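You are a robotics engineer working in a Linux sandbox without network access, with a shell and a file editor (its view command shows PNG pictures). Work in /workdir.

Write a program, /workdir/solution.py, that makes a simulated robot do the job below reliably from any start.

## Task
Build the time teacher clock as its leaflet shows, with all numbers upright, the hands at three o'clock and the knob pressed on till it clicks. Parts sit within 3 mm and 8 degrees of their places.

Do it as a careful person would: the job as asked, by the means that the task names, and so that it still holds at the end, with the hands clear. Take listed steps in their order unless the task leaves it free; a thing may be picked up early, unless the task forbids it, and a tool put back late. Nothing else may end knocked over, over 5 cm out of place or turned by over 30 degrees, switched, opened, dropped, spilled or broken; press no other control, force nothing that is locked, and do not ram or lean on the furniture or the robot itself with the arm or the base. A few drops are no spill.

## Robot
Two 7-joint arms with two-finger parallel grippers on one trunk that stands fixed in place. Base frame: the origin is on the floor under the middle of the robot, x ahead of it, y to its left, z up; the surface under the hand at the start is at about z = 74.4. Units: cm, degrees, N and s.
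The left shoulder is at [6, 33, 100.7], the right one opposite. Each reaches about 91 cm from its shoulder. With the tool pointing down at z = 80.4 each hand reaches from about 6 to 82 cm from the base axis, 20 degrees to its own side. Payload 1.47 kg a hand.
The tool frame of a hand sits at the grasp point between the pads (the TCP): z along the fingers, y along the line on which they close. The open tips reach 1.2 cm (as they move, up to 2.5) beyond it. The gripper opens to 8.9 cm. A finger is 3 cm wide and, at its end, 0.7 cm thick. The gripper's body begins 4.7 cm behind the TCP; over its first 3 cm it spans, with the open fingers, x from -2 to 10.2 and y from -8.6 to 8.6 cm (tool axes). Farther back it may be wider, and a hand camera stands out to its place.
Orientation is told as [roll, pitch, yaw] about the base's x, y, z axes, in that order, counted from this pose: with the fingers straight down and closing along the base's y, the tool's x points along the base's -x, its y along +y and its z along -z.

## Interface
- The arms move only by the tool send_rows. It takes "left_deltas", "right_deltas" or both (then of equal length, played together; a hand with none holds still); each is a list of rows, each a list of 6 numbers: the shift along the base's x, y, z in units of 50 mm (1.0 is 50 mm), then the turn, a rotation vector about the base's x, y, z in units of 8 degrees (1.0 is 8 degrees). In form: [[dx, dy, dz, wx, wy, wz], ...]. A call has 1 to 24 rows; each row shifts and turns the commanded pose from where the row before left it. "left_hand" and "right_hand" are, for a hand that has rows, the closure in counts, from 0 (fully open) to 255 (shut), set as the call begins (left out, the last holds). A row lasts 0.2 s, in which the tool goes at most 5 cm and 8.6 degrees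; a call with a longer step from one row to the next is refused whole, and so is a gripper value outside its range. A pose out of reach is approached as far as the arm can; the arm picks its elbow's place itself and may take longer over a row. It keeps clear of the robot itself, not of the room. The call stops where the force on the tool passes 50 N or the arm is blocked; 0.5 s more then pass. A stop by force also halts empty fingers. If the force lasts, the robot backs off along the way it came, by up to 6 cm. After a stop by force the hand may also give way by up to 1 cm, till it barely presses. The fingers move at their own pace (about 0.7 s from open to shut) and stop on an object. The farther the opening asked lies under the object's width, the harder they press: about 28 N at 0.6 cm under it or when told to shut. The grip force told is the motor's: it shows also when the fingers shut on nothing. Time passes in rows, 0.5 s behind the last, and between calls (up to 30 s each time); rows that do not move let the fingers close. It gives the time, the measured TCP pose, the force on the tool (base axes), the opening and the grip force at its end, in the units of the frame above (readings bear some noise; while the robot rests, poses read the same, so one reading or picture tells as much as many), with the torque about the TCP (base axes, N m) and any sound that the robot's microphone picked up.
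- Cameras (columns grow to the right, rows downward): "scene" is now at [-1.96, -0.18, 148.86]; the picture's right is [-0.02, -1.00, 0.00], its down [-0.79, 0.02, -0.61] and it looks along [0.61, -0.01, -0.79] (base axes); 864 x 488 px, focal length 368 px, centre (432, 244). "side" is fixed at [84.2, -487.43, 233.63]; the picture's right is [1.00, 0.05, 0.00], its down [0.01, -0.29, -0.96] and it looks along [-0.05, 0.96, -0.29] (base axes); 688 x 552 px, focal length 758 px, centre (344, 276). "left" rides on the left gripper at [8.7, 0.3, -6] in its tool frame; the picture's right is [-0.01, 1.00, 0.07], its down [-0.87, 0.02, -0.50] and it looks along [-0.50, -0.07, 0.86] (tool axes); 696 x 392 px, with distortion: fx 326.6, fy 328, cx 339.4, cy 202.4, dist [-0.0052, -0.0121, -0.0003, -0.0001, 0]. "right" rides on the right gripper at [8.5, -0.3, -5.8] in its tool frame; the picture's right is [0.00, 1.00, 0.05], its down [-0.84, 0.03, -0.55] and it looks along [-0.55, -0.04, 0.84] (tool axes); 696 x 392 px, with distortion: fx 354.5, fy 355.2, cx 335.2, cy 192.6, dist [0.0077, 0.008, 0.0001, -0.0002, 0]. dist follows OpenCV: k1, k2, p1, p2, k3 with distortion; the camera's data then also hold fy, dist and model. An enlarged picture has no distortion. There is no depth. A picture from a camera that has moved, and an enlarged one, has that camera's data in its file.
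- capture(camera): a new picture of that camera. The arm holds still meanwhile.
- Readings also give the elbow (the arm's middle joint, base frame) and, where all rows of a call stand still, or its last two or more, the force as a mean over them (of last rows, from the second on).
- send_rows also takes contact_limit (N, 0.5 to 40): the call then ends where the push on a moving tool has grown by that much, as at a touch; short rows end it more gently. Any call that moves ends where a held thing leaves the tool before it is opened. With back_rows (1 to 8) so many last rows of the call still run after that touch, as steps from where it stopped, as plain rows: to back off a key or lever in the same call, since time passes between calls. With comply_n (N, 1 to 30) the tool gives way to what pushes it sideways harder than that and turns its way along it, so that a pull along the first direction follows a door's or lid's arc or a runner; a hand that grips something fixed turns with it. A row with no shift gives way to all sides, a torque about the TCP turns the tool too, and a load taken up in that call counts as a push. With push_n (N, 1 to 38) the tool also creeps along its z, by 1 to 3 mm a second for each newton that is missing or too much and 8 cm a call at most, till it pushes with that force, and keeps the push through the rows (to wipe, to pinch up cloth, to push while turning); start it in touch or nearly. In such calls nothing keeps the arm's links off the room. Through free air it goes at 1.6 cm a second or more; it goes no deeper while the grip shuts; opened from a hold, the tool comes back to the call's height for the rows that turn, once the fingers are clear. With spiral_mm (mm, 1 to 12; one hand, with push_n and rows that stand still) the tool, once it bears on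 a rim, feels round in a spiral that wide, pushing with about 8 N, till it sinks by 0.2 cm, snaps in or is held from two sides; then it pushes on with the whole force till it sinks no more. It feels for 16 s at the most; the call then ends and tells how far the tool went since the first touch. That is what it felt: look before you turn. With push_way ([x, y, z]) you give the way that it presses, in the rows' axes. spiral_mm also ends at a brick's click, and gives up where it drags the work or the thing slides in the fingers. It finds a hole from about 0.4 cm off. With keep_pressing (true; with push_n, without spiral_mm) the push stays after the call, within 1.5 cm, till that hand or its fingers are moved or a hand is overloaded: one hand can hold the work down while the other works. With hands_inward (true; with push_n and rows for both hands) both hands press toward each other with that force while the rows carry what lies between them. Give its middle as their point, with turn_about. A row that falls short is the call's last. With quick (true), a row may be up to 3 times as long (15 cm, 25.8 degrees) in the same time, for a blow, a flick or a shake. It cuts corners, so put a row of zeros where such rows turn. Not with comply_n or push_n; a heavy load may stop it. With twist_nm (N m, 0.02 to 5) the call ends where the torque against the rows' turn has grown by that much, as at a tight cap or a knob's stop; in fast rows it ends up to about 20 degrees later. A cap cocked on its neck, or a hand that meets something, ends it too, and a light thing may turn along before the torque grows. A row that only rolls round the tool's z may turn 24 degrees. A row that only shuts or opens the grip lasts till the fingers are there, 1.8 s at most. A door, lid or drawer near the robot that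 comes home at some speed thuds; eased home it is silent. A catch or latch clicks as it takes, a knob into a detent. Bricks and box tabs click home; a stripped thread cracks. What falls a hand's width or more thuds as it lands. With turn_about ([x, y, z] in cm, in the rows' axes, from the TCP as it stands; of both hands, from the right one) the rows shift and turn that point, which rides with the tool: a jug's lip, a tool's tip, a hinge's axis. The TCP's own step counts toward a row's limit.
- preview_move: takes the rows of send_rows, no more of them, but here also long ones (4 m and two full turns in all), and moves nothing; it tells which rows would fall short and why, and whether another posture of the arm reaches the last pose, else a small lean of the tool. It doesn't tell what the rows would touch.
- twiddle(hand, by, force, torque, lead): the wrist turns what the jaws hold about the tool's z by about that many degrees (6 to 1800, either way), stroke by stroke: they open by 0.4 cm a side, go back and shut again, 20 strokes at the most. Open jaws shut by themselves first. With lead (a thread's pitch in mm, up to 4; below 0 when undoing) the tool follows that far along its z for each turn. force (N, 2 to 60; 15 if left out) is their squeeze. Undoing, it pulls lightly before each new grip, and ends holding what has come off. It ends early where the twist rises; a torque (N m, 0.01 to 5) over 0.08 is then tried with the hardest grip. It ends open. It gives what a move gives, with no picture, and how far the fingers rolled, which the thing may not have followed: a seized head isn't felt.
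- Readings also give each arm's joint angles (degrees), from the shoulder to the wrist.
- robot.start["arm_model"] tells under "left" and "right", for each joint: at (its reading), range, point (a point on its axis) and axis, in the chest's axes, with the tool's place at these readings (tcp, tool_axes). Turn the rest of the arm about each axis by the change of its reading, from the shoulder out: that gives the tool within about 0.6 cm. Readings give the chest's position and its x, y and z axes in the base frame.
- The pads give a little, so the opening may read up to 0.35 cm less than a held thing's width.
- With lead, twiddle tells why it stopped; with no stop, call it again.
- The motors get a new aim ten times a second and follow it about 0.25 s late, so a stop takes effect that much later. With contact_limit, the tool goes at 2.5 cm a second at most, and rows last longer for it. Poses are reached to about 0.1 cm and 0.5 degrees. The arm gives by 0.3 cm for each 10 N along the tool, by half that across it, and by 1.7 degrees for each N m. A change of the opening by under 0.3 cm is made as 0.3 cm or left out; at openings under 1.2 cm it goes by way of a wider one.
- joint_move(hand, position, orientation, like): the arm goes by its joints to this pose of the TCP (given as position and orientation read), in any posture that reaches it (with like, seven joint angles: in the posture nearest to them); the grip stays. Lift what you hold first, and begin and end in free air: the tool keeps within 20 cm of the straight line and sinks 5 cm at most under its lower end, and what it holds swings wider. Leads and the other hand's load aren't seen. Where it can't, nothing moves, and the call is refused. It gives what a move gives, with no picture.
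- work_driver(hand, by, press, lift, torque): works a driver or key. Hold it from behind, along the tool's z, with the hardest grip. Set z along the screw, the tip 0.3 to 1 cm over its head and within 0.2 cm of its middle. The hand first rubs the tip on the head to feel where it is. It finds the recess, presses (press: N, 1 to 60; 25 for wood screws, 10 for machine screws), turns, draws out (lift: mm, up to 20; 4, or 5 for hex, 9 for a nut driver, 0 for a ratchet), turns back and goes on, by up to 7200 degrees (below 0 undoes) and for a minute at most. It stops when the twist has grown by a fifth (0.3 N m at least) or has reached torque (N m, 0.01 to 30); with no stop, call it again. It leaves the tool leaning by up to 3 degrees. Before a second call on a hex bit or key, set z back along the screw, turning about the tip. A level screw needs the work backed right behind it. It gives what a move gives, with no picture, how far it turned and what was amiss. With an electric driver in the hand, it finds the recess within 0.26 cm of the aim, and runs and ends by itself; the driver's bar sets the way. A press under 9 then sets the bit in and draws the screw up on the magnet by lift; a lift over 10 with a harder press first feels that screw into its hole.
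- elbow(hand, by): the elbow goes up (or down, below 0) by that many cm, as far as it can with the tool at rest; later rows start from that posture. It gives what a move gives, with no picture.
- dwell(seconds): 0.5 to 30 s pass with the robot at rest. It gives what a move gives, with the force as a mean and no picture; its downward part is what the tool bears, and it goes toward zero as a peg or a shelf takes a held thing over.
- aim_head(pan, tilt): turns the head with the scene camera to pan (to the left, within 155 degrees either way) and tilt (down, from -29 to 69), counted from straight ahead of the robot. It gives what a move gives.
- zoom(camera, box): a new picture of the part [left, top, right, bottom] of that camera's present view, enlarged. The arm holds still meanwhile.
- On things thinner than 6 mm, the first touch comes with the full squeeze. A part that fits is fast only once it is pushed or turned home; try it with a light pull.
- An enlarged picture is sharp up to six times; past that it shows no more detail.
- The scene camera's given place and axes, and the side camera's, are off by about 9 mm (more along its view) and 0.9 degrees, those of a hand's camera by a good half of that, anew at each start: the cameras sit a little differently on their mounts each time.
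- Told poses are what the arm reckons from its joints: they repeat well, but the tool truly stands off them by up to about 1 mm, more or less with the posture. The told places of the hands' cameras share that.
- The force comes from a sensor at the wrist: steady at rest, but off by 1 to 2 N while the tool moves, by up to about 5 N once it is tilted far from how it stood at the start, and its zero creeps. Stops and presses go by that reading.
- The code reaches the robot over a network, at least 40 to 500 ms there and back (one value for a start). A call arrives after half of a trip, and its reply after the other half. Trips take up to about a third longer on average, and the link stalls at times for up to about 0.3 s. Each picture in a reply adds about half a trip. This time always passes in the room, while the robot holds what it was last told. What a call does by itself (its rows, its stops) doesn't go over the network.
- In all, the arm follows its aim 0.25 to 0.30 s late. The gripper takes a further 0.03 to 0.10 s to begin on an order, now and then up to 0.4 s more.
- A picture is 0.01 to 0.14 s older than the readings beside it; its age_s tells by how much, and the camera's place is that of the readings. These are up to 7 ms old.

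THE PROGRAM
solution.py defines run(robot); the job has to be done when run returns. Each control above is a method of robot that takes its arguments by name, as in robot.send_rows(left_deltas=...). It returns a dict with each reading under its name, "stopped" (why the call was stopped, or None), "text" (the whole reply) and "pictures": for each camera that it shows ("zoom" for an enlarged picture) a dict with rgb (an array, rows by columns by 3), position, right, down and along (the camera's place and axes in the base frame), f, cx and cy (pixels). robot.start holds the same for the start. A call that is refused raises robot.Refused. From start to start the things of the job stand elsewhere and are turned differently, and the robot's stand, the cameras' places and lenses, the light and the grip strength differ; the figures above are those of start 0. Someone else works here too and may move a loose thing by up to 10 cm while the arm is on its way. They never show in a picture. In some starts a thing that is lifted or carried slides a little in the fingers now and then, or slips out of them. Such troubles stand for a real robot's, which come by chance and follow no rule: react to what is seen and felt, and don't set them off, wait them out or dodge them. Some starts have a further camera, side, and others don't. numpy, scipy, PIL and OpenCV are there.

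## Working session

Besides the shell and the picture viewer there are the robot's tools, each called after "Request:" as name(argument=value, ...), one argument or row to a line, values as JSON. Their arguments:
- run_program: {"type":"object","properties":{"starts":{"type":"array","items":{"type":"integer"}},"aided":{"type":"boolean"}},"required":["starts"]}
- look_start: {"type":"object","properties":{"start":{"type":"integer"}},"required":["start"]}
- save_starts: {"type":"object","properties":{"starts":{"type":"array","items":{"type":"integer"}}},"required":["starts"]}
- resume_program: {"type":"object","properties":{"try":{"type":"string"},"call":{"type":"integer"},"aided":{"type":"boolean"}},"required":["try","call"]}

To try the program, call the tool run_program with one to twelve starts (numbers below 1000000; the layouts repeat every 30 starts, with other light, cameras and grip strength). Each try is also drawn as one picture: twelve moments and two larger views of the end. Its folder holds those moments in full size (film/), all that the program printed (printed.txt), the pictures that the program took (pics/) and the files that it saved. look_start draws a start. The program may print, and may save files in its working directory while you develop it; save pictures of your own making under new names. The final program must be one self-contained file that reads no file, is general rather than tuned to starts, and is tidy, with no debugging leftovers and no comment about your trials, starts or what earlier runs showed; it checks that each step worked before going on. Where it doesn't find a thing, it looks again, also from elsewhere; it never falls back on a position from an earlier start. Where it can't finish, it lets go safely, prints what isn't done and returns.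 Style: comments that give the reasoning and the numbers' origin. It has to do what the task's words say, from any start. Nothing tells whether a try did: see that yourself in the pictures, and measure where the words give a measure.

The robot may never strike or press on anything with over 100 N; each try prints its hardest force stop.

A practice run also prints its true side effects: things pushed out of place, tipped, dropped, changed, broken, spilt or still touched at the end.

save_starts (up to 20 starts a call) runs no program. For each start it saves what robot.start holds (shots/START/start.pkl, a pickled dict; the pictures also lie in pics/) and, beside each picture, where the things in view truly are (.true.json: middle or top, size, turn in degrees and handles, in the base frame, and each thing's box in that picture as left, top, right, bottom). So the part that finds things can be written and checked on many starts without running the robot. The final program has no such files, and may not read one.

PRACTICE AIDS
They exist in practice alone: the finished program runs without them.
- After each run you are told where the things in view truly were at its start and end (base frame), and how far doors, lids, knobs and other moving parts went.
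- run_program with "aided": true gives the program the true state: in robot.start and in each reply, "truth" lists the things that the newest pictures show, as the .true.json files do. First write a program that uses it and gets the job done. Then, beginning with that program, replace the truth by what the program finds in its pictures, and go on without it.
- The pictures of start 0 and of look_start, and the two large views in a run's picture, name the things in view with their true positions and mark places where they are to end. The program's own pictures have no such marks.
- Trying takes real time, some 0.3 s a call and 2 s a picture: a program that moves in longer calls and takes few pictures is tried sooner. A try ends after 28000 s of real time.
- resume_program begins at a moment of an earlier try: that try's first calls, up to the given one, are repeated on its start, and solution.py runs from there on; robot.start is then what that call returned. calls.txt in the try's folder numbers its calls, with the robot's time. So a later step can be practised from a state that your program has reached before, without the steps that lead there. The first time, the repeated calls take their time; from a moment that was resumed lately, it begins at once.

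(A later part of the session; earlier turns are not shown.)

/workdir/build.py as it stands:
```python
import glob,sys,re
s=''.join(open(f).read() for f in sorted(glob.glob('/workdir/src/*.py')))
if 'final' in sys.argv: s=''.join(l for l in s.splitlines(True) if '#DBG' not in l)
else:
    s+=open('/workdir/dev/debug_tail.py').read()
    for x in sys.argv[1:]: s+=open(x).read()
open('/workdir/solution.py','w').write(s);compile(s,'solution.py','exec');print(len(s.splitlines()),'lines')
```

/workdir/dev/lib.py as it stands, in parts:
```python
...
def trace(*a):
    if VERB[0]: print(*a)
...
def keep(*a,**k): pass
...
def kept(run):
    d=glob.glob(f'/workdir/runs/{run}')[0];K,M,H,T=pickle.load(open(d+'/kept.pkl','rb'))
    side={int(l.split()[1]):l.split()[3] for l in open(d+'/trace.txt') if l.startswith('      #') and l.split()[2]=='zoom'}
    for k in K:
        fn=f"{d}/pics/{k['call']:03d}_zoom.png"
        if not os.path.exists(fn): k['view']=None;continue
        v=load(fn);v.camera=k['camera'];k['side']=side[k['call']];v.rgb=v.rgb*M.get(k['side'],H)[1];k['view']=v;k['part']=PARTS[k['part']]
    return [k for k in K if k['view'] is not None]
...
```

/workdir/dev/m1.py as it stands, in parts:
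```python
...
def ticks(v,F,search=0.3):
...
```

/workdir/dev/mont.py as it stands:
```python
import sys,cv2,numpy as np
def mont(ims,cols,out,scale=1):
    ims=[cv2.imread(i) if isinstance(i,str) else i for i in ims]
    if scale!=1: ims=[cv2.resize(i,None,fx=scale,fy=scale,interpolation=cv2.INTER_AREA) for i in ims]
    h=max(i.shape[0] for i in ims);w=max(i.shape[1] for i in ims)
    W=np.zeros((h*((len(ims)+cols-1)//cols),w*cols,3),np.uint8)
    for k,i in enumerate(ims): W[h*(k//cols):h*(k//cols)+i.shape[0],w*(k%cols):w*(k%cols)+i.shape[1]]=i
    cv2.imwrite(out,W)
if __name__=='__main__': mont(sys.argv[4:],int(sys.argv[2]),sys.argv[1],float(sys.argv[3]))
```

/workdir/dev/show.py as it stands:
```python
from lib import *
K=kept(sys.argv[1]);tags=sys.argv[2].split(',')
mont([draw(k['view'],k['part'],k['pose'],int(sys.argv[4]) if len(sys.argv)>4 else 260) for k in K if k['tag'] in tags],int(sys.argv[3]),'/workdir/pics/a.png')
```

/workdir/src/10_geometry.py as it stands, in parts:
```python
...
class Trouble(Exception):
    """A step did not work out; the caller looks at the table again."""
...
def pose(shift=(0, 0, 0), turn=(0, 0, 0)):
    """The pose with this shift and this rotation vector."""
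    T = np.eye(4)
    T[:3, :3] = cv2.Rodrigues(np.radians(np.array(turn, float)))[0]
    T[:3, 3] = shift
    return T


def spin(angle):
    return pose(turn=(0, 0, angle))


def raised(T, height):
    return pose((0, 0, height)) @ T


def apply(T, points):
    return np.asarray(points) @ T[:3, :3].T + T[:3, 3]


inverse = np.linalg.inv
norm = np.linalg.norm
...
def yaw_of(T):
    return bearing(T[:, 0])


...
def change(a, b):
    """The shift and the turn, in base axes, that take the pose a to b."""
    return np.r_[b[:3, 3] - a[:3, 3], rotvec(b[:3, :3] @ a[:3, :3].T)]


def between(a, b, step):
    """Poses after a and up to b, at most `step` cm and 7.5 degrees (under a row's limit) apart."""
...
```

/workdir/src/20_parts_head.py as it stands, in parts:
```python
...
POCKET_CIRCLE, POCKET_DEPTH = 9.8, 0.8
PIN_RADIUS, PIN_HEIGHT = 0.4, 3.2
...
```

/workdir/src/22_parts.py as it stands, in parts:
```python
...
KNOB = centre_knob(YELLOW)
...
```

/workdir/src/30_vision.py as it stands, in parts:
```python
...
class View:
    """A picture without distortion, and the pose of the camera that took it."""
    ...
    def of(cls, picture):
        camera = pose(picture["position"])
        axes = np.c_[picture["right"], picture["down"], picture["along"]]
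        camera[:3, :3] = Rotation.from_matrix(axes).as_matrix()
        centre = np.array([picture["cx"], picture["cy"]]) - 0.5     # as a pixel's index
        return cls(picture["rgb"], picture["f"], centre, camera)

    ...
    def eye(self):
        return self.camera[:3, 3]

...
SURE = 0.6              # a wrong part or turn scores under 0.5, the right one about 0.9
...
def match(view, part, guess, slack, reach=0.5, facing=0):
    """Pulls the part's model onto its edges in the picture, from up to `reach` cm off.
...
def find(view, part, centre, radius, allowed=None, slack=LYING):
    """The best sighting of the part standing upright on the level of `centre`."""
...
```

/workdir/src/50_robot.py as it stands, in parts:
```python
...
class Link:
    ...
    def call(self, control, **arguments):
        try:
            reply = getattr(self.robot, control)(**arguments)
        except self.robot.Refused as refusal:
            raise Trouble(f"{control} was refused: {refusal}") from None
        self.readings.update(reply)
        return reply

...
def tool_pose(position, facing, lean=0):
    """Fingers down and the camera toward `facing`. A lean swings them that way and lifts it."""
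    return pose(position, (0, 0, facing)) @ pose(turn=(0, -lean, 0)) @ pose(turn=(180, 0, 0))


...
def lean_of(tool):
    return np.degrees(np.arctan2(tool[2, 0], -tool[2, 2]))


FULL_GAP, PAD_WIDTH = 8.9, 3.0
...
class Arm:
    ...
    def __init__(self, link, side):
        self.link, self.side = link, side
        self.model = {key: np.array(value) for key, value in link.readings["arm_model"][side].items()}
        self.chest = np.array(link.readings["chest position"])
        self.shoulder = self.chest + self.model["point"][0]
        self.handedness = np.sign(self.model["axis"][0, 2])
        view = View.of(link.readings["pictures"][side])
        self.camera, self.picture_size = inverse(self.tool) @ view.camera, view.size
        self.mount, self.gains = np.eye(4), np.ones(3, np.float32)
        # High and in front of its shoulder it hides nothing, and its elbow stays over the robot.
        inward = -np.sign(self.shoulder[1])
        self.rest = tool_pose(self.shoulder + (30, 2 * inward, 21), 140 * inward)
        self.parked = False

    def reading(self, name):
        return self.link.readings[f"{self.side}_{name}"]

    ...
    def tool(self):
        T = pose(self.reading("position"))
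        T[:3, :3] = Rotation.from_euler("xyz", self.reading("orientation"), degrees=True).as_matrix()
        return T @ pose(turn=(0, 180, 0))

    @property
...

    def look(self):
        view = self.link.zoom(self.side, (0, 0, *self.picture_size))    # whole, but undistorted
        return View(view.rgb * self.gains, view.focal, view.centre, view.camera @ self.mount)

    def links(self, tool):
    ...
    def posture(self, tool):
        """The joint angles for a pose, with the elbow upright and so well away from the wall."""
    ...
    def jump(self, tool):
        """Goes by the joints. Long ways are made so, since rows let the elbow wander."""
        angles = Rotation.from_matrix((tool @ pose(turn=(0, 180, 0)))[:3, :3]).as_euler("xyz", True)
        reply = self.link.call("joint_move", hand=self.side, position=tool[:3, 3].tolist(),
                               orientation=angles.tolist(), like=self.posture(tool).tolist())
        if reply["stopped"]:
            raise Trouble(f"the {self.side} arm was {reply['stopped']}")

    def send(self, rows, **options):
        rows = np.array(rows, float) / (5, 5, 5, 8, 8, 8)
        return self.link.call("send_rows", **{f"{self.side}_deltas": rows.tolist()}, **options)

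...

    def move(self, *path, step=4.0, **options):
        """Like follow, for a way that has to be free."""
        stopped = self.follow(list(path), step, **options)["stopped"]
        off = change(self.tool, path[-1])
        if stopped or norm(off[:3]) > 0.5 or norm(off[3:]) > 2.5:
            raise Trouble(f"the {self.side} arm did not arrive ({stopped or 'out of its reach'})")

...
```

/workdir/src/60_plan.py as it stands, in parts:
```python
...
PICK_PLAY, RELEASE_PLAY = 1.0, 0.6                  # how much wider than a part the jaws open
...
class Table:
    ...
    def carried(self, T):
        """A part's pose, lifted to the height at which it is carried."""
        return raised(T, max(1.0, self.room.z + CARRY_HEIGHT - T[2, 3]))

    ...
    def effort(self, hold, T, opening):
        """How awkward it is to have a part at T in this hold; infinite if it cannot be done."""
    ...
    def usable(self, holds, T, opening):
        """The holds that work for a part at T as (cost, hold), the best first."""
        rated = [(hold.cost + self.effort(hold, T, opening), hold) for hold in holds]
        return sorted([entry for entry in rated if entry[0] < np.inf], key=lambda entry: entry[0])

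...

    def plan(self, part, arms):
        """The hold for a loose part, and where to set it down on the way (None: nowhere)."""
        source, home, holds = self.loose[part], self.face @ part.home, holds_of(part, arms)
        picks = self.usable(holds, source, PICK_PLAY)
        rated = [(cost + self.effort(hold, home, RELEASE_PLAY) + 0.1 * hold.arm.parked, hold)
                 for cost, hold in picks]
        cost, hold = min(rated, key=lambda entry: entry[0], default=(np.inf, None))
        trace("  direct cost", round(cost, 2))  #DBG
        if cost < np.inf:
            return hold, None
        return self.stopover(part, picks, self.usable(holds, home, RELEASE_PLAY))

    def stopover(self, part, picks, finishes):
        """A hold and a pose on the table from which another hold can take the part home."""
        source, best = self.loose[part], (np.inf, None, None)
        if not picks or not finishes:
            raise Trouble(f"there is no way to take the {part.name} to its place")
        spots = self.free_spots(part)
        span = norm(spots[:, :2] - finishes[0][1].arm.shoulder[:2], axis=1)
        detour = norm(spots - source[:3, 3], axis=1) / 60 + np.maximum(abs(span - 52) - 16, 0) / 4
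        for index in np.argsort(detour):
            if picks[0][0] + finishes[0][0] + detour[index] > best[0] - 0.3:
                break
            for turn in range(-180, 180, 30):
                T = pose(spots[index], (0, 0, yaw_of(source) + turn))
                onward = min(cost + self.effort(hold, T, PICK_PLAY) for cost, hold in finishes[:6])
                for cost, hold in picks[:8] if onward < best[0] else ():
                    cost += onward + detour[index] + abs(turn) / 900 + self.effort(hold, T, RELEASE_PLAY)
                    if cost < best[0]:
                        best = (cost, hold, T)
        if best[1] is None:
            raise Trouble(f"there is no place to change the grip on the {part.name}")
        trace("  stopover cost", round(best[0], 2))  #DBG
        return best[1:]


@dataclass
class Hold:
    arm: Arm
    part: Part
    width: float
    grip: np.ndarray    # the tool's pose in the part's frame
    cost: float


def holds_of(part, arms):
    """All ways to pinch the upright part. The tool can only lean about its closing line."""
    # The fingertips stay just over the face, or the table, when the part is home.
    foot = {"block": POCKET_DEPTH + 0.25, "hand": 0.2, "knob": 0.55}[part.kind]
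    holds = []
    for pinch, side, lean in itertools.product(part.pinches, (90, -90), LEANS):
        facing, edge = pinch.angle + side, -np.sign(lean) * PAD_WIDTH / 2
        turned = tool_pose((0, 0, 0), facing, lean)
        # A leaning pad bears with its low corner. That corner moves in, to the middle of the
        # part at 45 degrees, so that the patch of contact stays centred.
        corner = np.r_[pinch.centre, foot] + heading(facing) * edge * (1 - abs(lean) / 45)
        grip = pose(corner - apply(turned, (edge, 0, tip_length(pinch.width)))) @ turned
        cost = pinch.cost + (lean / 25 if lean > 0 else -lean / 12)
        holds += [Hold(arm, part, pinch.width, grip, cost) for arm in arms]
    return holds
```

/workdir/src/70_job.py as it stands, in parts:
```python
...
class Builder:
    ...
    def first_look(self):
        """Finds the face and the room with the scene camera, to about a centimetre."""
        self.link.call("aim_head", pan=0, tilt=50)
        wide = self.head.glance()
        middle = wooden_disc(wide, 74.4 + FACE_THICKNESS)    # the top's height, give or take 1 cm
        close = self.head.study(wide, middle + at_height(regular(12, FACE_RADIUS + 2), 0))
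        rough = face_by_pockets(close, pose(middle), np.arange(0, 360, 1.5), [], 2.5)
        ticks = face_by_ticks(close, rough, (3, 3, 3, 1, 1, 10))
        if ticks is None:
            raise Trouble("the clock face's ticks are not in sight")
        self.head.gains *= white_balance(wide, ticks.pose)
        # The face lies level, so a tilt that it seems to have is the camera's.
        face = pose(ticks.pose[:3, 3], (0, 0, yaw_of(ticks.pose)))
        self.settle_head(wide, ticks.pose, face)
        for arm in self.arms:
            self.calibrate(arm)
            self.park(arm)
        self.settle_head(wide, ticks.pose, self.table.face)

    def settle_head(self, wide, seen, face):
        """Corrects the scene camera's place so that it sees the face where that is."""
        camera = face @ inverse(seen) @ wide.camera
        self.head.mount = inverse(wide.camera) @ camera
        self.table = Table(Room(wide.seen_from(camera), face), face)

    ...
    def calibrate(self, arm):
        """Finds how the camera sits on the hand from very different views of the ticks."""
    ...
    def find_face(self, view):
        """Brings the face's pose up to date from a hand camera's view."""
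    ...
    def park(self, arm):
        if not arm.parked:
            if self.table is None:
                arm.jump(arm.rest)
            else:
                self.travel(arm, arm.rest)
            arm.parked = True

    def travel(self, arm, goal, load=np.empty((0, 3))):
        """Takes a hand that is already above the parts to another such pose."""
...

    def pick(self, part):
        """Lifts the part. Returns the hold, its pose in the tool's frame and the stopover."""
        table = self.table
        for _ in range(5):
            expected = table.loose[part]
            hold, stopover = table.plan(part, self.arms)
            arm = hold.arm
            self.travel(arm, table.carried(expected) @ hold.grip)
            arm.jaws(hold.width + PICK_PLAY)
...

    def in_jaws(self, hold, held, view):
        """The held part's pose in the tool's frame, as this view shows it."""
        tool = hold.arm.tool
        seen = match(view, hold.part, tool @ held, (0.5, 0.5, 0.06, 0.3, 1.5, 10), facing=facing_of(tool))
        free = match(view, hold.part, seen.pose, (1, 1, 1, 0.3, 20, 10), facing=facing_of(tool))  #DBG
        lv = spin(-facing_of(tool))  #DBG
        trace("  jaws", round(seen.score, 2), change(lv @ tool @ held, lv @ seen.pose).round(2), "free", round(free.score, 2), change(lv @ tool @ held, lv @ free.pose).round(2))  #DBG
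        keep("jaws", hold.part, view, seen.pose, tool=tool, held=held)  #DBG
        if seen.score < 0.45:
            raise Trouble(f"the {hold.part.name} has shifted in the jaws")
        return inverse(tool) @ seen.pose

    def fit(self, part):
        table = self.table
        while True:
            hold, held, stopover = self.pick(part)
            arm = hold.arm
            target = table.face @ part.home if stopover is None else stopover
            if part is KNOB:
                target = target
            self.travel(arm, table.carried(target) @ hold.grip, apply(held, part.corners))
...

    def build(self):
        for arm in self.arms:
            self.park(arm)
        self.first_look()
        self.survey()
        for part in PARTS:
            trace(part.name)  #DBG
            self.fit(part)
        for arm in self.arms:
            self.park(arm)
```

View /workdir/pics/a.png

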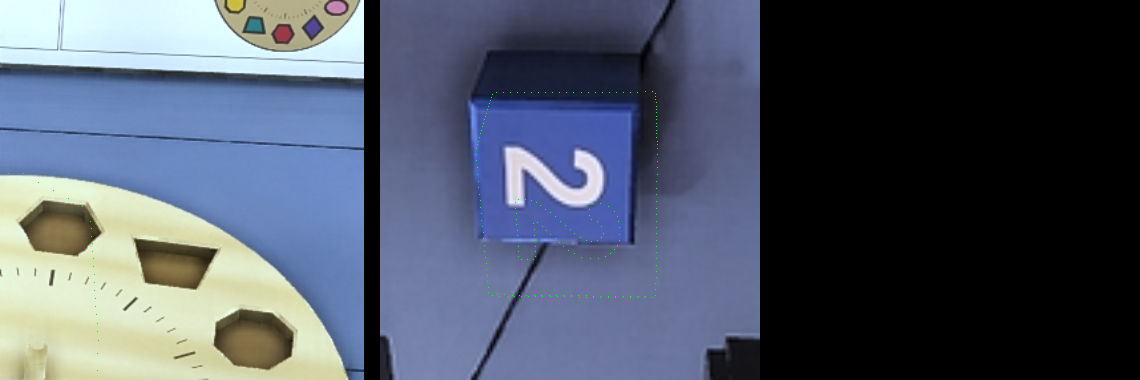

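View /workdir/pics/b.png

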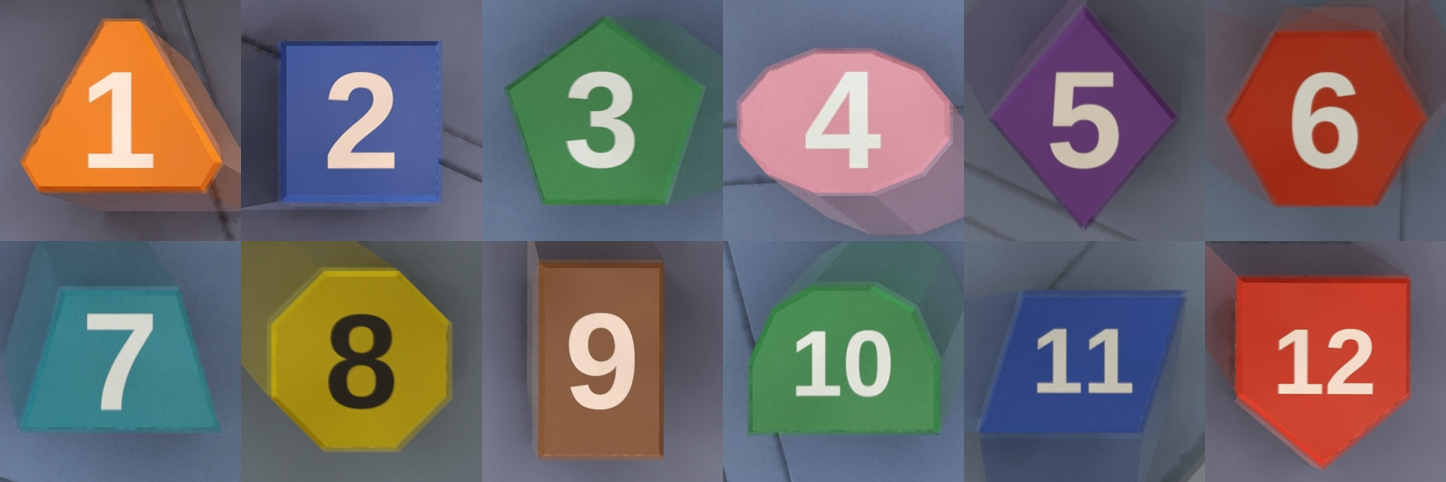

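```bash
cd /workdir && ls runs/011_start0/pics/*.png | xargs -n1 basename | tr '\n' ' '; python3 - <<'E'
s=open('/workdir/dev/lib.py').read()
s=s.replace('''        fn=f"{d}/pics/{k['call']:03d}_zoom.png"
''','''        fn=dict(zip(sorted(side),sorted(glob.glob(d+'/pics/*_zoom.png'),key=lambda f:int(os.path.basename(f).split('_')[0])))).get(k['call'],'');k['file']=fn
''')
open('/workdir/dev/lib.py','w').write(s)
E
cd dev; python3 show.py 011_start0 pick,jaws,home 3 340; python3 -c "
from lib import *
K=kept('011_start0');mont([K[1]['file'],K[7]['file']],2,'../pics/b.png');print(open(K[1]['file'][:-3]+'json').read())"
```

```text
000_left.png 000_right.png 000_scene.png 000_side.png 005_scene.png 006_zoom.png 009_zoom.png 011_zoom.png 014_zoom.png 016_zoom.png 019_zoom.png 021_zoom.png 025_zoom.png 027_zoom.png 030_zoom.png 032_zoom.png 034_zoom.png 037_zoom.png 040_scene.png 041_zoom.png 042_zoom.png 043_zoom.png 044_zoom.png 045_zoom.png 046_zoom.png 047_zoom.png 048_zoom.png 049_zoom.png 050_zoom.png 051_zoom.png 052_zoom.png 056_zoom.png 065_zoom.png 072_zoom.png 076_zoom.png 085_zoom.png 092_zoom.png 097_zoom.png 106_zoom.png 113_zoom.png 116_zoom.png {"position": [46.41, -5.07, 90.43], "right": [-0.3184, 0.9454, -0.0691], "down": [0.8082, 0.3089, 0.5014], "along": [0.4954, 0.1037, -0.8625], "f": 311.7, "cx": 338.0, "cy": 201.0, "age_s": 0.098}
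```

View /workdir/pics/a.png

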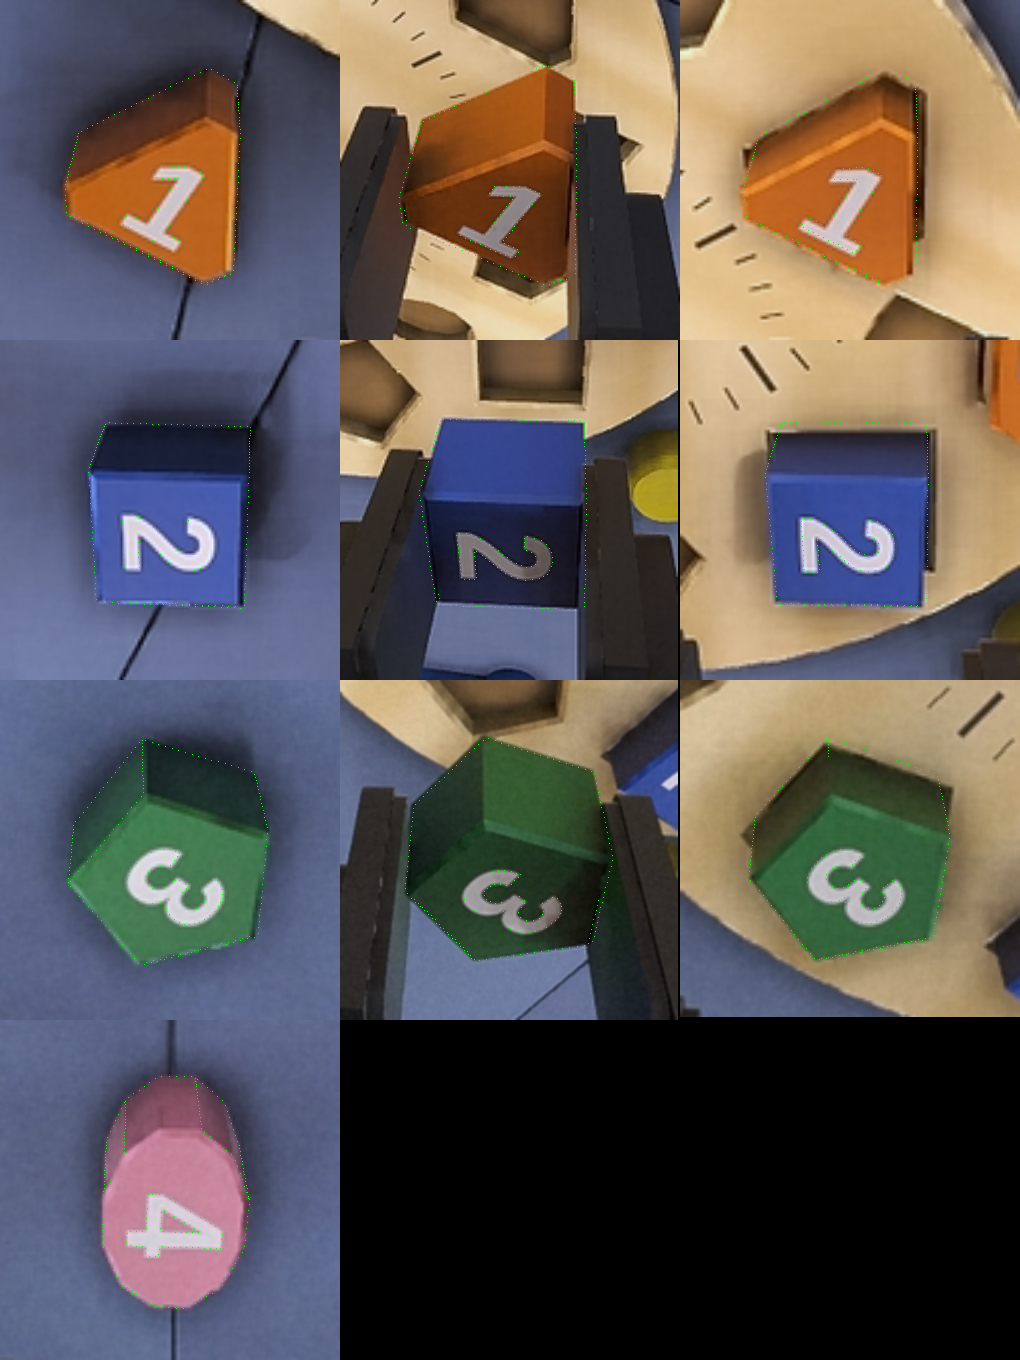

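View /workdir/pics/b.png

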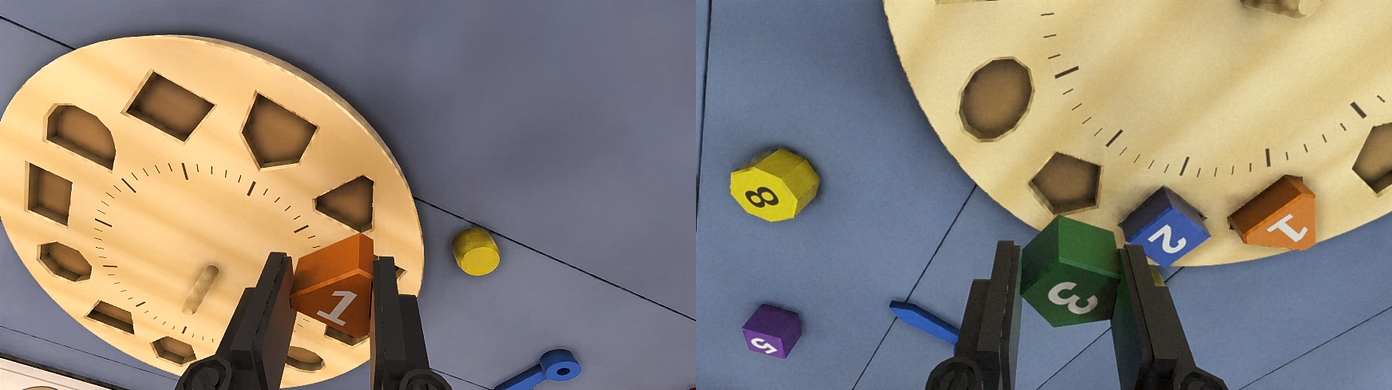

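```bash
cd /workdir && cat > dev/x1.py <<'E'
def _run(robot):
    b=Builder(robot);L,R=b.arms
    L.jump(L.rest)
    A=R;A.jump(tool_pose((55,-10,88),70))
    for d,n in [((.02,0,0,0,0,0),14),((-.02,0,0,0,0,0),14),((0,.03,-.03,0,0,0),10),((0,0,0,0,0,.1),12),((0,0,0,0,0,-.1),12),((0,0,0,0,0,0),2)]:
        trace(d)
        for i in range(n): A.send([d])
    for i in range(3):
        A.send([(0,0,-2,0,0,0)]*2);A.send([(0,0,0,0,0,0)]);A.send([(0,0,2,0,0,0)]*2);A.send([(0,0,0,0,0,0)])
E
python3 build.py dev/x1.py
```

```text
1425 lines
```

Request:
run_program(
  starts=[0],
  aided=true,
)

```text
start 0: the program ran to its end; ended at 70 s after 78 calls; force stops 0; side effects: none; picture: runs/012_start0/film.png
truly, at the start (base frame, cm): wooden clock face middle [61.7, -8.5, 77.0], turned 80.0 degrees; number one block middle [68.3, 6.2, 75.5], turned 156.0 degrees; number two block middle [68.6, 30.4, 75.5], turned -70.0 degrees; number three block middle [70.1, -28.7, 75.5], turned -147.0 degrees; number four block middle [63.9, -34.4, 75.5], turned -98.0 degrees; number five block middle [75.8, 22.0, 75.5], turned 53.0 degrees; number six block middle [78.4, -38.3, 75.5], turned 176.0 degrees; number seven block middle [60.6, -25.8, 75.5], turned 104.0 degrees; number eight block middle [76.5, 8.4, 75.5], turned -48.0 degrees; number nine block middle [35.8, 18.0, 75.5], turned 19.0 degrees; number ten block middle [48.3, -29.3, 75.5], turned 160.0 degrees; number eleven block middle [78.2, -28.5, 75.5], turned 38.0 degrees; number twelve block middle [61.4, 30.2, 75.5], turned -6.0 degrees; short clock hand middle [59.2, -43.2, 74.9], turned 71.0 degrees; long clock hand middle [65.2, 16.9, 74.9], turned -104.0 degrees; centre knob middle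 [55.3, 6.1, 75.4], turned 26.0 degrees
truly, at the end (base frame, cm): wooden clock face middle [61.7, -8.5, 77.0], turned 80.0 degrees; number one block middle [68.3, 6.2, 75.5], turned 156.0 degrees; number two block middle [68.6, 30.4, 75.5], turned -70.0 degrees; number three block middle [70.1, -28.7, 75.5], turned -147.0 degrees; number four block middle [63.9, -34.4, 75.5], turned -98.0 degrees; number five block middle [75.8, 22.0, 75.5], turned 53.0 degrees; number six block middle [78.4, -38.3, 75.5], turned 176.0 degrees; number seven block middle [60.6, -25.8, 75.5], turned 104.0 degrees; number eight block middle [76.5, 8.4, 75.5], turned -48.0 degrees; number nine block middle [35.8, 18.0, 75.5], turned 19.0 degrees; number ten block middle [48.3, -29.3, 75.5], turned 160.0 degrees; number eleven block middle [78.2, -28.5, 75.5], turned 38.0 degrees; number twelve block middle [61.4, 30.2, 75.5], turned -6.0 degrees; short clock hand middle [59.2, -43.2, 74.9], turned 71.0 degrees; long clock hand middle [65.2, 16.9, 74.9], turned -104.0 degrees; centre knob middle [55.3, 6.1, 75.4], turned 26.0 degrees
cpu 0 calls 78
```

```bash
cd /workdir && sed -e 's/ q \[.*//' -e 's/.* t [0-9.]* //' -e 's/[],[]//g' runs/012_start0/trace.txt | pr -3 -t -w 130
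```

```text
36.02 31.03 121.72 0.0 0.0 39.9		   55.12 -9.99 88.04 0.1 0.0 -110.1	      (0 0 0 0 0 -0.1)
54.97 -9.98 88.01 0.1 0.0 -110.3	   55.02 -10.01 88.04 0.1 0.0 -110.1	      55.03 -9.74 87.73 0.1 0.0 -109.1
(0.02 0 0 0 0 0)			   55.02 -10.01 88.03 0.1 0.0 -110.1	      55.03 -9.74 87.73 0.1 0.0 -109.1
55.0 -9.99 88.03 0.1 0.0 -110.1		   55.02 -10.02 88.03 0.1 0.0 -110.1	      55.03 -9.74 87.73 0.1 0.0 -109.1
55.0 -9.99 88.03 0.1 0.0 -110.1		   (0 0.03 -0.03 0 0 0)			      55.03 -9.74 87.73 0.1 0.0 -109.1
55.0 -9.99 88.03 0.1 0.0 -110.1		   55.02 -10.02 88.03 0.1 0.0 -110.1	      55.03 -9.74 87.73 0.1 0.0 -109.1
55.1 -10.02 88.03 0.1 0.0 -110.1	   55.03 -9.91 87.91 0.1 0.0 -110.1	      55.03 -9.74 87.73 0.1 0.0 -109.1
55.1 -10.01 88.03 0.1 0.0 -110.1	   55.03 -9.92 87.92 0.1 0.0 -110.1	      55.03 -9.74 87.73 0.1 0.0 -109.6
55.1 -10.01 88.03 0.1 0.0 -110.1	   55.03 -9.92 87.91 0.1 0.0 -110.1	      55.03 -9.74 87.73 0.1 0.0 -109.6
55.1 -10.01 88.03 0.1 0.0 -110.1	   55.01 -9.82 87.82 0.1 0.0 -110.1	      55.03 -9.74 87.73 0.1 0.0 -109.6
55.1 -10.01 88.03 0.1 0.0 -110.1	   55.02 -9.83 87.84 0.1 0.0 -110.1	      55.03 -9.74 87.73 0.1 0.0 -109.6
55.23 -10.03 88.03 0.1 0.0 -110.1	   55.02 -9.83 87.83 0.1 0.0 -110.1	      55.03 -9.74 87.73 0.1 0.0 -109.6
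55.22 -10.02 88.03 0.1 0.0 -110.1	   55.01 -9.73 87.7 0.1 0.0 -110.1	      55.03 -9.74 87.73 0.1 0.0 -110.1
55.22 -10.02 88.03 0.1 0.0 -110.1	   55.03 -9.73 87.73 0.1 0.0 -110.1	      (0 0 0 0 0 0)
55.22 -10.02 88.03 0.1 0.0 -110.1	   55.03 -9.73 87.72 0.1 0.0 -110.1	      55.03 -9.74 87.73 0.1 0.0 -110.1
55.22 -10.02 88.03 0.1 0.0 -110.1	   (0 0 0 0 0 0.1)			      55.03 -9.74 87.73 0.1 0.0 -110.1
55.31 -10.01 88.05 0.1 0.0 -110.1	   55.03 -9.73 87.73 0.1 0.0 -110.1	      55.01 -9.71 83.67 0.1 0.0 -110.1
(-0.02 0 0 0 0 0)			   55.03 -9.73 87.73 0.1 0.0 -110.1	      54.99 -9.71 83.68 0.1 0.0 -110.1
55.31 -10.0 88.05 0.1 0.0 -110.1	   55.03 -9.73 87.73 0.1 0.0 -109.6	      55.01 -9.72 87.74 0.2 0.1 -110.1
55.21 -10.0 88.06 0.1 0.0 -110.1	   55.03 -9.74 87.72 0.1 0.0 -109.6	      55.03 -9.73 87.71 0.1 0.0 -110.1
55.22 -10.01 88.05 0.1 0.0 -110.1	   55.03 -9.73 87.72 0.1 0.0 -109.6	      54.99 -9.67 83.71 0.1 0.0 -110.1
55.21 -10.01 88.05 0.1 0.0 -110.1	   55.03 -9.74 87.72 0.1 0.0 -109.6	      54.98 -9.7 83.71 0.1 0.0 -110.1
55.22 -10.01 88.05 0.1 0.0 -110.1	   55.03 -9.73 87.72 0.1 0.0 -109.6	      54.95 -9.7 87.66 0.1 0.0 -110.1
55.22 -10.01 88.05 0.1 0.0 -110.1	   55.03 -9.74 87.73 0.1 0.0 -109.1	      54.97 -9.69 87.67 0.1 0.0 -110.1
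55.11 -9.99 88.05 0.1 0.0 -110.1	   55.03 -9.74 87.72 0.1 0.0 -109.1	      54.99 -9.69 83.76 0.1 0.0 -110.1
55.12 -10.0 88.04 0.1 0.0 -110.1	   55.03 -9.74 87.73 0.1 0.0 -109.1	      55.0 -9.69 83.66 0.1 0.0 -110.1
55.12 -10.0 88.04 0.1 0.0 -110.1	   55.03 -9.74 87.73 0.1 0.0 -109.1	      54.97 -9.74 87.72 0.2 0.1 -110.1
55.12 -10.0 88.04 0.1 0.0 -110.1	   55.03 -9.74 87.73 0.1 0.0 -109.1	      54.98 -9.74 87.68 0.1 0.0 -110.1
```

```bash
cd /workdir && python3 - <<'E'
s=open('/workdir/src/50_robot.py').read()
s=s.replace('''        view = View.of(link.readings["pictures"][side])
''','''        self.mount, self.gains = np.eye(4), np.ones(3, np.float32)
        self.rise = 0.0         # by how much this arm reckons all heights too high
        self.aim = self.tool    # the commanded pose, from which the next row goes on
        view = View.of(link.readings["pictures"][side])
''').replace('''view.size
        self.mount, self.gains = np.eye(4), np.ones(3, np.float32)
''','''view.size
''')
s=s.replace("        return T @ pose(turn=(0, 180, 0))\n","        return raised(T, -self.rise) @ pose(turn=(0, 180, 0))\n")
s=s.replace('''# whole, but undistorted
        return View(view.rgb * self.gains, view.focal, view.centre, view.camera @ self.mount)''','''# whole, but undistorted
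        camera = raised(view.camera, -self.rise) @ self.mount
        return View(view.rgb * self.gains, view.focal, view.centre, camera)''')
s=s.replace('''        reply = self.link.call("joint_move", hand=self.side, position=tool[:3, 3].tolist(),
                               orientation=angles.tolist(), like=self.posture(tool).tolist())
''','''        reply = self.link.call("joint_move", hand=self.side, orientation=angles.tolist(),
                               position=raised(tool, self.rise)[:3, 3].tolist(),
                               like=self.posture(tool).tolist())
        self.aim = self.tool
''')
a=s.index('    def send(self');b=s.index('    def move(self')
s=s[:a]+'''    def send(self, marks, **options):
        """One call, with a row to each of these poses."""
        rows = np.array([change(a, b) for a, b in zip([self.aim] + marks, marks)]) / (5, 5, 5, 8, 8, 8)
        reply = self.link.call("send_rows", **{f"{self.side}_deltas": rows.tolist()}, **options)
        self.aim = self.tool if reply["stopped"] or "push_n" in options else marks[-1]
        return reply

    def approach(self, goal, step=4.0, **options):
        """Goes straight toward a pose by at most `step` cm a row. Returns the last reply."""
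        marks = between(self.aim, goal, step)
        for first in range(0, len(marks), 24):
            reply = self.send(marks[first:first + 24], **options)
            if reply["stopped"]:
                break
        trace("   off", change(goal, self.tool).round(2))  #DBG
        return reply

    def move(self, goal, step=4.0, **options):
        """Like approach, for a way that has to be free."""
        stopped = self.approach(goal, step, **options)["stopped"]
        off = change(self.tool, goal)
        if stopped or norm(off[:3]) > 0.5 or norm(off[3:]) > 2.5:
            self.aim = self.tool
            raise Trouble(f"the {self.side} arm did not arrive ({stopped or 'out of its reach'})")

    def press(self, force, **options):
        """Pushes straight down with this force."""
        return self.send([self.aim] * 3, push_n=force, push_way=[0, 0, -1], **options)

    def jaws(self, gap):
        closure = int(round(255 * np.clip(1 - gap / FULL_GAP, 0, 1)))
        self.send([self.aim], **{f"{self.side}_hand": closure})


'''
open('/workdir/src/50_robot.py','w').write(s)

s=open('/workdir/src/60_plan.py').read()
a=s.index('    def plan(');b=s.index('    def stopover')
s=s[:a]+'''    def plan(self, part, arms):
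        """The next move of a loose part: straight home if one hold serves at both ends."""
        holds = holds_of(part, arms)
        picks = self.usable(holds, self.loose[part], PICK_PLAY)
        seats = [part.home @ spin(turn) for turn in (range(0, 360, 90) if part is KNOB else [0])]
        moves = [Move(cost + self.effort(hold, self.face @ seat, RELEASE_PLAY), hold, seat=seat)
                 for cost, hold in picks[:80] for seat in seats]
        if moves and min(moves).cost < np.inf:
            return min(moves)
        return self.stopover(part, picks, self.usable(holds, self.face @ part.home, RELEASE_PLAY))

'''+s[b:]
s=s.replace('''        """A hold and a pose on the table from which another hold can take the part home."""
        source, best = self.loose[part], (np.inf, None, None)''','''        """A move to a pose on the table from which another hold can take the part home."""
        source, best = self.loose[part], Move(np.inf, None)''').replace("best[0]","best.cost").replace('''                    if cost < best.cost:
                        best = (cost, hold, T)
        if best[1] is None:''','''                    best = min(best, Move(cost, hold, spot=T))
        if best.hold is None:''').replace('''        trace("  stopover cost", round(best.cost, 2))  #DBG
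        return best[1:]''','''        return best''')
s=s.replace('''def holds_of(''','''@dataclass
class Move:
    """A part goes in this hold to a seat, in the face's frame, or to a spot on the table."""
    cost: float
    hold: Hold
    seat: np.ndarray = None
    spot: np.ndarray = None

    def __lt__(self, other):
        return self.cost < other.cost


def holds_of(''').replace("Hold(arm, part, pinch.width, grip, cost) for","Hold(arm, part, pinch.width, grip, cost + 0.1 * arm.parked) for")
open('/workdir/src/60_plan.py','w').write(s)

s=open('/workdir/src/70_job.py').read()
s=s.replace('''        for arm in self.arms:
            self.calibrate(arm)
            self.park(arm)
        self.settle_head(wide, ticks.pose, self.table.face)
''','''        faces = []
        for arm in self.arms:
            self.calibrate(arm)
            self.park(arm)
            faces.append(self.table.face)
        level = np.mean([face[2, 3] for face in faces])
        for arm, face in zip(self.arms, faces):
            arm.rise += face[2, 3] - level
        self.settle_head(wide, ticks.pose, raised(face, level - face[2, 3]))
''')
a=s.index('    def pick(self');b=s.index('    def in_jaws')
s=s[:a]+'''    def pick(self, hold):
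        """Lifts the part and returns its pose in the tool's frame; None if it has been moved."""
        table, arm, part = self.table, hold.arm, hold.part
        expected = table.loose[part]
        self.travel(arm, table.carried(expected) @ hold.grip)
        arm.jaws(hold.width + PICK_PLAY)
        T = self.look_for(part, arm)
        moved = change(expected, T)
        if norm(moved[:3]) > 2 or norm(moved[3:]) > 20 or table.effort(hold, T, PICK_PLAY) == np.inf:
            return None
        tool = T @ hold.grip
        arm.move(raised(tool, 3))
        blocked = arm.approach(raised(tool, 0.5 * (part.kind == "hand")), contact_limit=5)["stopped"]
        if not blocked:
            if part.kind == "hand":     # a hub is so low that the table is best found by touch
                arm.approach(raised(tool, -1), 0.1, contact_limit=3)
                trace("  touch", round(arm.tool[2, 3] - tool[2, 3], 2))  #DBG
                arm.move(raised(arm.aim, 0.25))
            arm.jaws(hold.width - 0.8)
        trace("  grip", arm.gap, round(hold.width, 2), arm.reading("finger_force"), arm.reading("force"))  #DBG
        held = inverse(arm.tool) @ T
        if not hold.firm():
            held = None
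            arm.jaws(max(arm.gap + RELEASE_PLAY, hold.width + PICK_PLAY))
        arm.move(table.carried(T) @ hold.grip, step=2.5)
        if held is None:
            self.look_for(part, arm)
        return held

    def look_for(self, part, arm):
        """Brings a loose part's pose up to date from the hand that hovers over it."""
        expected, view = self.table.loose[part], arm.look()
        seen = find(view, part, expected[:3, 3], 3)
        if seen.score < SURE:
            seen = find(view, part, expected[:3, 3], 13)
        trace("  look", round(seen.score, 2), change(expected, seen.pose).round(2))  #DBG
        keep("pick", part, view, seen.pose)  #DBG
        if seen.score < SURE:
            raise Trouble(f"the {part.name} is not where it was")
        turn = yaw_of(expected if part is KNOB else seen.pose)
        self.table.loose[part] = pose(seen.pose[:3, 3], (0, 0, turn))
        return self.table.loose[part]

'''+s[b:]
a=s.index('    def fit(self');b=s.index('    def build')
s=s[:a]+'''    def set_down(self, hold, held, spot):
        arm, tool = hold.arm, spot @ inverse(held)
        self.travel(arm, self.table.carried(spot) @ hold.grip, apply(held, hold.part.corners))
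        arm.move(raised(tool, 0.5), contact_limit=5)
        arm.approach(raised(tool, -0.4), 0.1, contact_limit=3)
        arm.jaws(hold.width + RELEASE_PLAY)
        arm.move(self.table.carried(spot) @ hold.grip, step=2.5)
        self.table.loose[hold.part] = spot

    def insert(self, hold, held, seat):
        table, arm, part = self.table, hold.arm, hold.part
        entry = POCKET_DEPTH if part.kind == "block" else PIN_HEIGHT - seat[2, 3]
        for _ in range(3):
            self.travel(arm, table.carried(table.face @ seat) @ hold.grip, apply(held, part.corners))
            view = arm.look()
            self.find_face(view)
            held = self.in_jaws(hold, held, view)
            tool = table.face @ seat @ inverse(held)
            arm.move(raised(tool, entry + 0.35), step=2)
            arm.approach(raised(tool, -0.4), 0.1, contact_limit=10 if part.kind == "block" else 4)
            trace("  sunk", change(tool, arm.tool).round(2), arm.reading("force"))  #DBG
            if arm.tool[2, 3] - tool[2, 3] > 0.3:
                reply = arm.press(10, spiral_mm=4)
                trace("  spiral", change(tool, arm.tool).round(2), reply["stopped"])  #DBG
            if part is KNOB:
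                reply = arm.approach(raised(arm.aim, -2), 0.1, contact_limit=36)
                trace("  pressed", change(tool, arm.tool).round(2), reply["text"], list(reply))  #DBG
                arm.move(raised(arm.tool, 0.2))
                break
            if arm.tool[2, 3] - tool[2, 3] < 0.3:
                break
            arm.move(raised(arm.aim, entry + 1), step=1)
        arm.jaws(hold.width + RELEASE_PLAY)
        arm.move(raised(arm.aim, 5), step=2.5)
        view = arm.look()
        self.find_face(view)
        seen = match(view, part, table.face @ part.home, (1, 1, 1, 1, 1, 10))
        keep("home", part, view, table.face @ part.home)  #DBG
        trace("  placed", round(seen.score, 2), change(table.face @ part.home, seen.pose).round(2))  #DBG
        del table.loose[part]
        table.fitted.append(part)

    def fit(self, part):
        for _ in range(6):
            move = self.table.plan(part, self.arms)
            trace("  plan", move.hold.arm.side, "lean", round(lean_of(move.hold.grip)), "cost", round(move.cost, 2), "" if move.spot is None else move.spot[:2, 3])  #DBG
            held = self.pick(move.hold)
            if held is not None and move.seat is None:
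                self.set_down(move.hold, held, move.spot)
            elif held is not None:
                return self.insert(move.hold, held, move.seat)
        raise Trouble(f"the {part.name} cannot be picked up")

'''+s[b:]
open('/workdir/src/70_job.py','w').write(s)
E
python3 build.py
cat > tr.sh <<'E'
#!/bin/bash
# brief trace
grep -v -e '^      #' -e '^   off' -e survey -e '^ cal ' /workdir/runs/$1/trace.txt | sed -e 's/  */ /g' -e 's/\[ /[/g' -e 's/ \]/]/g' -e 's/\([ [-]\)0\./\1./g' | cut -c1-${2:-200}
E
chmod +x tr.sh
```

```text
1461 lines
```

Request:
run_program(
  starts=[0],
)

```text
start 0: the program ran to its end; ended at 68 s after 50 calls; force stops 0; side effects: cc one is still touched; picture: runs/013_start0/film.png
truly, at the start (base frame, cm): wooden clock face middle [61.7, -8.5, 77.0], turned 80.0 degrees; number one block middle [68.3, 6.2, 75.5], turned 156.0 degrees; number two block middle [68.6, 30.4, 75.5], turned -70.0 degrees; number three block middle [70.1, -28.7, 75.5], turned -147.0 degrees; number four block middle [63.9, -34.4, 75.5], turned -98.0 degrees; number five block middle [75.8, 22.0, 75.5], turned 53.0 degrees; number six block middle [78.4, -38.3, 75.5], turned 176.0 degrees; number seven block middle [60.6, -25.8, 75.5], turned 104.0 degrees; number eight block middle [76.5, 8.4, 75.5], turned -48.0 degrees; number nine block middle [35.8, 18.0, 75.5], turned 19.0 degrees; number ten block middle [48.3, -29.3, 75.5], turned 160.0 degrees; number eleven block middle [78.2, -28.5, 75.5], turned 38.0 degrees; number twelve block middle [61.4, 30.2, 75.5], turned -6.0 degrees; short clock hand middle [59.2, -43.2, 74.9], turned 71.0 degrees; long clock hand middle [65.2, 16.9, 74.9], turned -104.0 degrees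; centre knob middle [55.3, 6.1, 75.4], turned 26.0 degrees
truly, at the end (base frame, cm): wooden clock face middle [61.7, -8.5, 77.0], turned 80.0 degrees; number one block middle [68.3, 6.2, 75.6], turned 156.0 degrees; number two block middle [68.6, 30.4, 75.5], turned -70.0 degrees; number three block middle [70.1, -28.7, 75.5], turned -147.0 degrees; number four block middle [63.9, -34.4, 75.5], turned -98.0 degrees; number five block middle [75.8, 22.0, 75.5], turned 53.0 degrees; number six block middle [78.4, -38.3, 75.5], turned 176.0 degrees; number seven block middle [60.6, -25.8, 75.5], turned 104.0 degrees; number eight block middle [76.5, 8.4, 75.5], turned -48.0 degrees; number nine block middle [35.8, 18.0, 75.5], turned 19.0 degrees; number ten block middle [48.3, -29.3, 75.5], turned 160.0 degrees; number eleven block middle [78.2, -28.5, 75.5], turned 38.0 degrees; number twelve block middle [61.4, 30.2, 75.5], turned -6.0 degrees; short clock hand middle [59.2, -43.2, 74.9], turned 71.0 degrees; long clock hand middle [65.2, 16.9, 74.9], turned -104.0 degrees; centre knob middle [55.3, 6.1, 75.4], turned 26.0 degrees
Traceback (most recent call last):
  File "solution.py", line 1457, in run
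    _run(robot)
    ~~~~^^^^^^^
  File "solution.py", line 1418, in run
    builder.build()
    ~~~~~~~~~~~~~^^
  File "solution.py", line 1410, in build
    self.fit(part)
    ~~~~~~~~^^^^^^
  File "solution.py", line 1396, in fit
    held = self.pick(move.hold)
  File "solution.py", line 1316, in pick
    if not hold.firm():
           ^^^^^^^^^
AttributeError: 'Hold' object has no attribute 'firm'
cpu 10 calls 50
```

```bash
cd /workdir && ./tr.sh 013_start0
```

```text
 calibrated left [.591 .208 .035 .615 -.059 -.417 .092 -.557 -.106 .338] .27
 face [61.752 -8.538 76.475] 79.74
 calibrated right [-.233 -.065 -.572 .203 -.214 .861 -.486 -.046 .376 -.844] .49
 face [61.863 -8.61 76.659] 78.71
number 1 block
 plan left lean 0 cost .1 
 look .97 [-.35 .18 .02 -. -. .11]
 grip 2.92 2.94 26.9 [-.1, .3, .3]
Traceback (most recent call last):
 File "solution.py", line 1457, in run
 _run(robot)
 ~~~~^^^^^^^
 File "solution.py", line 1418, in run
 builder.build()
 ~~~~~~~~~~~~~^^
 File "solution.py", line 1410, in build
 self.fit(part)
 ~~~~~~~~^^^^^^
 File "solution.py", line 1396, in fit
 held = self.pick(move.hold)
 File "solution.py", line 1316, in pick
 if not hold.firm():
 ^^^^^^^^^
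AttributeError: 'Hold' object has no attribute 'firm'
```

```bash
cd /workdir && python3 - <<'E'
s=open('/workdir/src/50_robot.py').read()
s=s.replace('''    def look(self):
''','''    def look(self):
        self.link.call("dwell", seconds=0.5)    # a picture is older than the pose told with it
''')
open('/workdir/src/50_robot.py','w').write(s)
s=open('/workdir/src/60_plan.py').read()
s=s.replace('''in the part's frame
    cost: float
''','''in the part's frame
    cost: float

    def firm(self):
        """Whether the jaws press on something of the part's width; the pads give a little."""
        return -0.4 < self.arm.gap - self.width < 0.25 and self.arm.reading("finger_force") > 5
''')
open('/workdir/src/60_plan.py','w').write(s)
E
python3 build.py
```

```text
1466 lines
```

Request:
run_program(
  starts=[0],
)

```text
start 0: the program ran to its end; ended at 112 s after 81 calls; force stops 0; side effects: none; picture: runs/014_start0/film.png
truly, at the start (base frame, cm): wooden clock face middle [61.7, -8.5, 77.0], turned 80.0 degrees; number one block middle [68.3, 6.2, 75.5], turned 156.0 degrees; number two block middle [68.6, 30.4, 75.5], turned -70.0 degrees; number three block middle [70.1, -28.7, 75.5], turned -147.0 degrees; number four block middle [63.9, -34.4, 75.5], turned -98.0 degrees; number five block middle [75.8, 22.0, 75.5], turned 53.0 degrees; number six block middle [78.4, -38.3, 75.5], turned 176.0 degrees; number seven block middle [60.6, -25.8, 75.5], turned 104.0 degrees; number eight block middle [76.5, 8.4, 75.5], turned -48.0 degrees; number nine block middle [35.8, 18.0, 75.5], turned 19.0 degrees; number ten block middle [48.3, -29.3, 75.5], turned 160.0 degrees; number eleven block middle [78.2, -28.5, 75.5],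 turned 38.0 degrees; number twelve block middle [61.4, 30.2, 75.5], turned -6.0 degrees; short clock hand middle [59.2, -43.2, 74.9], turned 71.0 degrees; long clock hand middle [65.2, 16.9, 74.9], turned -104.0 degrees; centre knob middle [55.3, 6.1, 75.4], turned 26.0 degrees
truly, at the end (base frame, cm): wooden clock face middle [61.7, -8.5, 77.0], turned 80.0 degrees; number one block middle [54.1, -2.1, 76.7], turned 79.0 degrees; number two block middle [66.6, 29.2, 75.5], turned -55.0 degrees; number three block middle [70.1, -28.7, 75.5], turned -147.0 degrees; number four block middle [63.9, -34.4, 75.5], turned -98.0 degrees; number five block middle [75.8, 22.0, 75.5], turned 53.0 degrees; number six block middle [78.4, -38.3, 75.5], turned 176.0 degrees; number seven block middle [60.6, -25.8, 75.5], turned 104.0 degrees; number eight block middle [76.5, 8.4, 75.5], turned -48.0 degrees; number nine block middle [35.8, 18.0, 75.5], turned 19.0 degrees; number ten block middle [48.3, -29.3, 75.5], turned 160.0 degrees; number eleven block middle [78.2, -28.5, 75.5], turned 38.0 degrees; number twelve block middle [61.4, 30.2, 75.5], turned -6.0 degrees; short clock hand middle [59.2, -43.2, 74.9], turned 71.0 degrees; long clock hand middle [65.2, 16.9, 74.9], turned -104.0 degrees; centre knob middle [55.3, 6.1, 75.4], turned 26.0 degrees
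Not finished: the left arm did not arrive (stopped in row 3 (left hand): the held thing left the tool; the commanded pose is now the measured one)
cpu 11 calls 81
```

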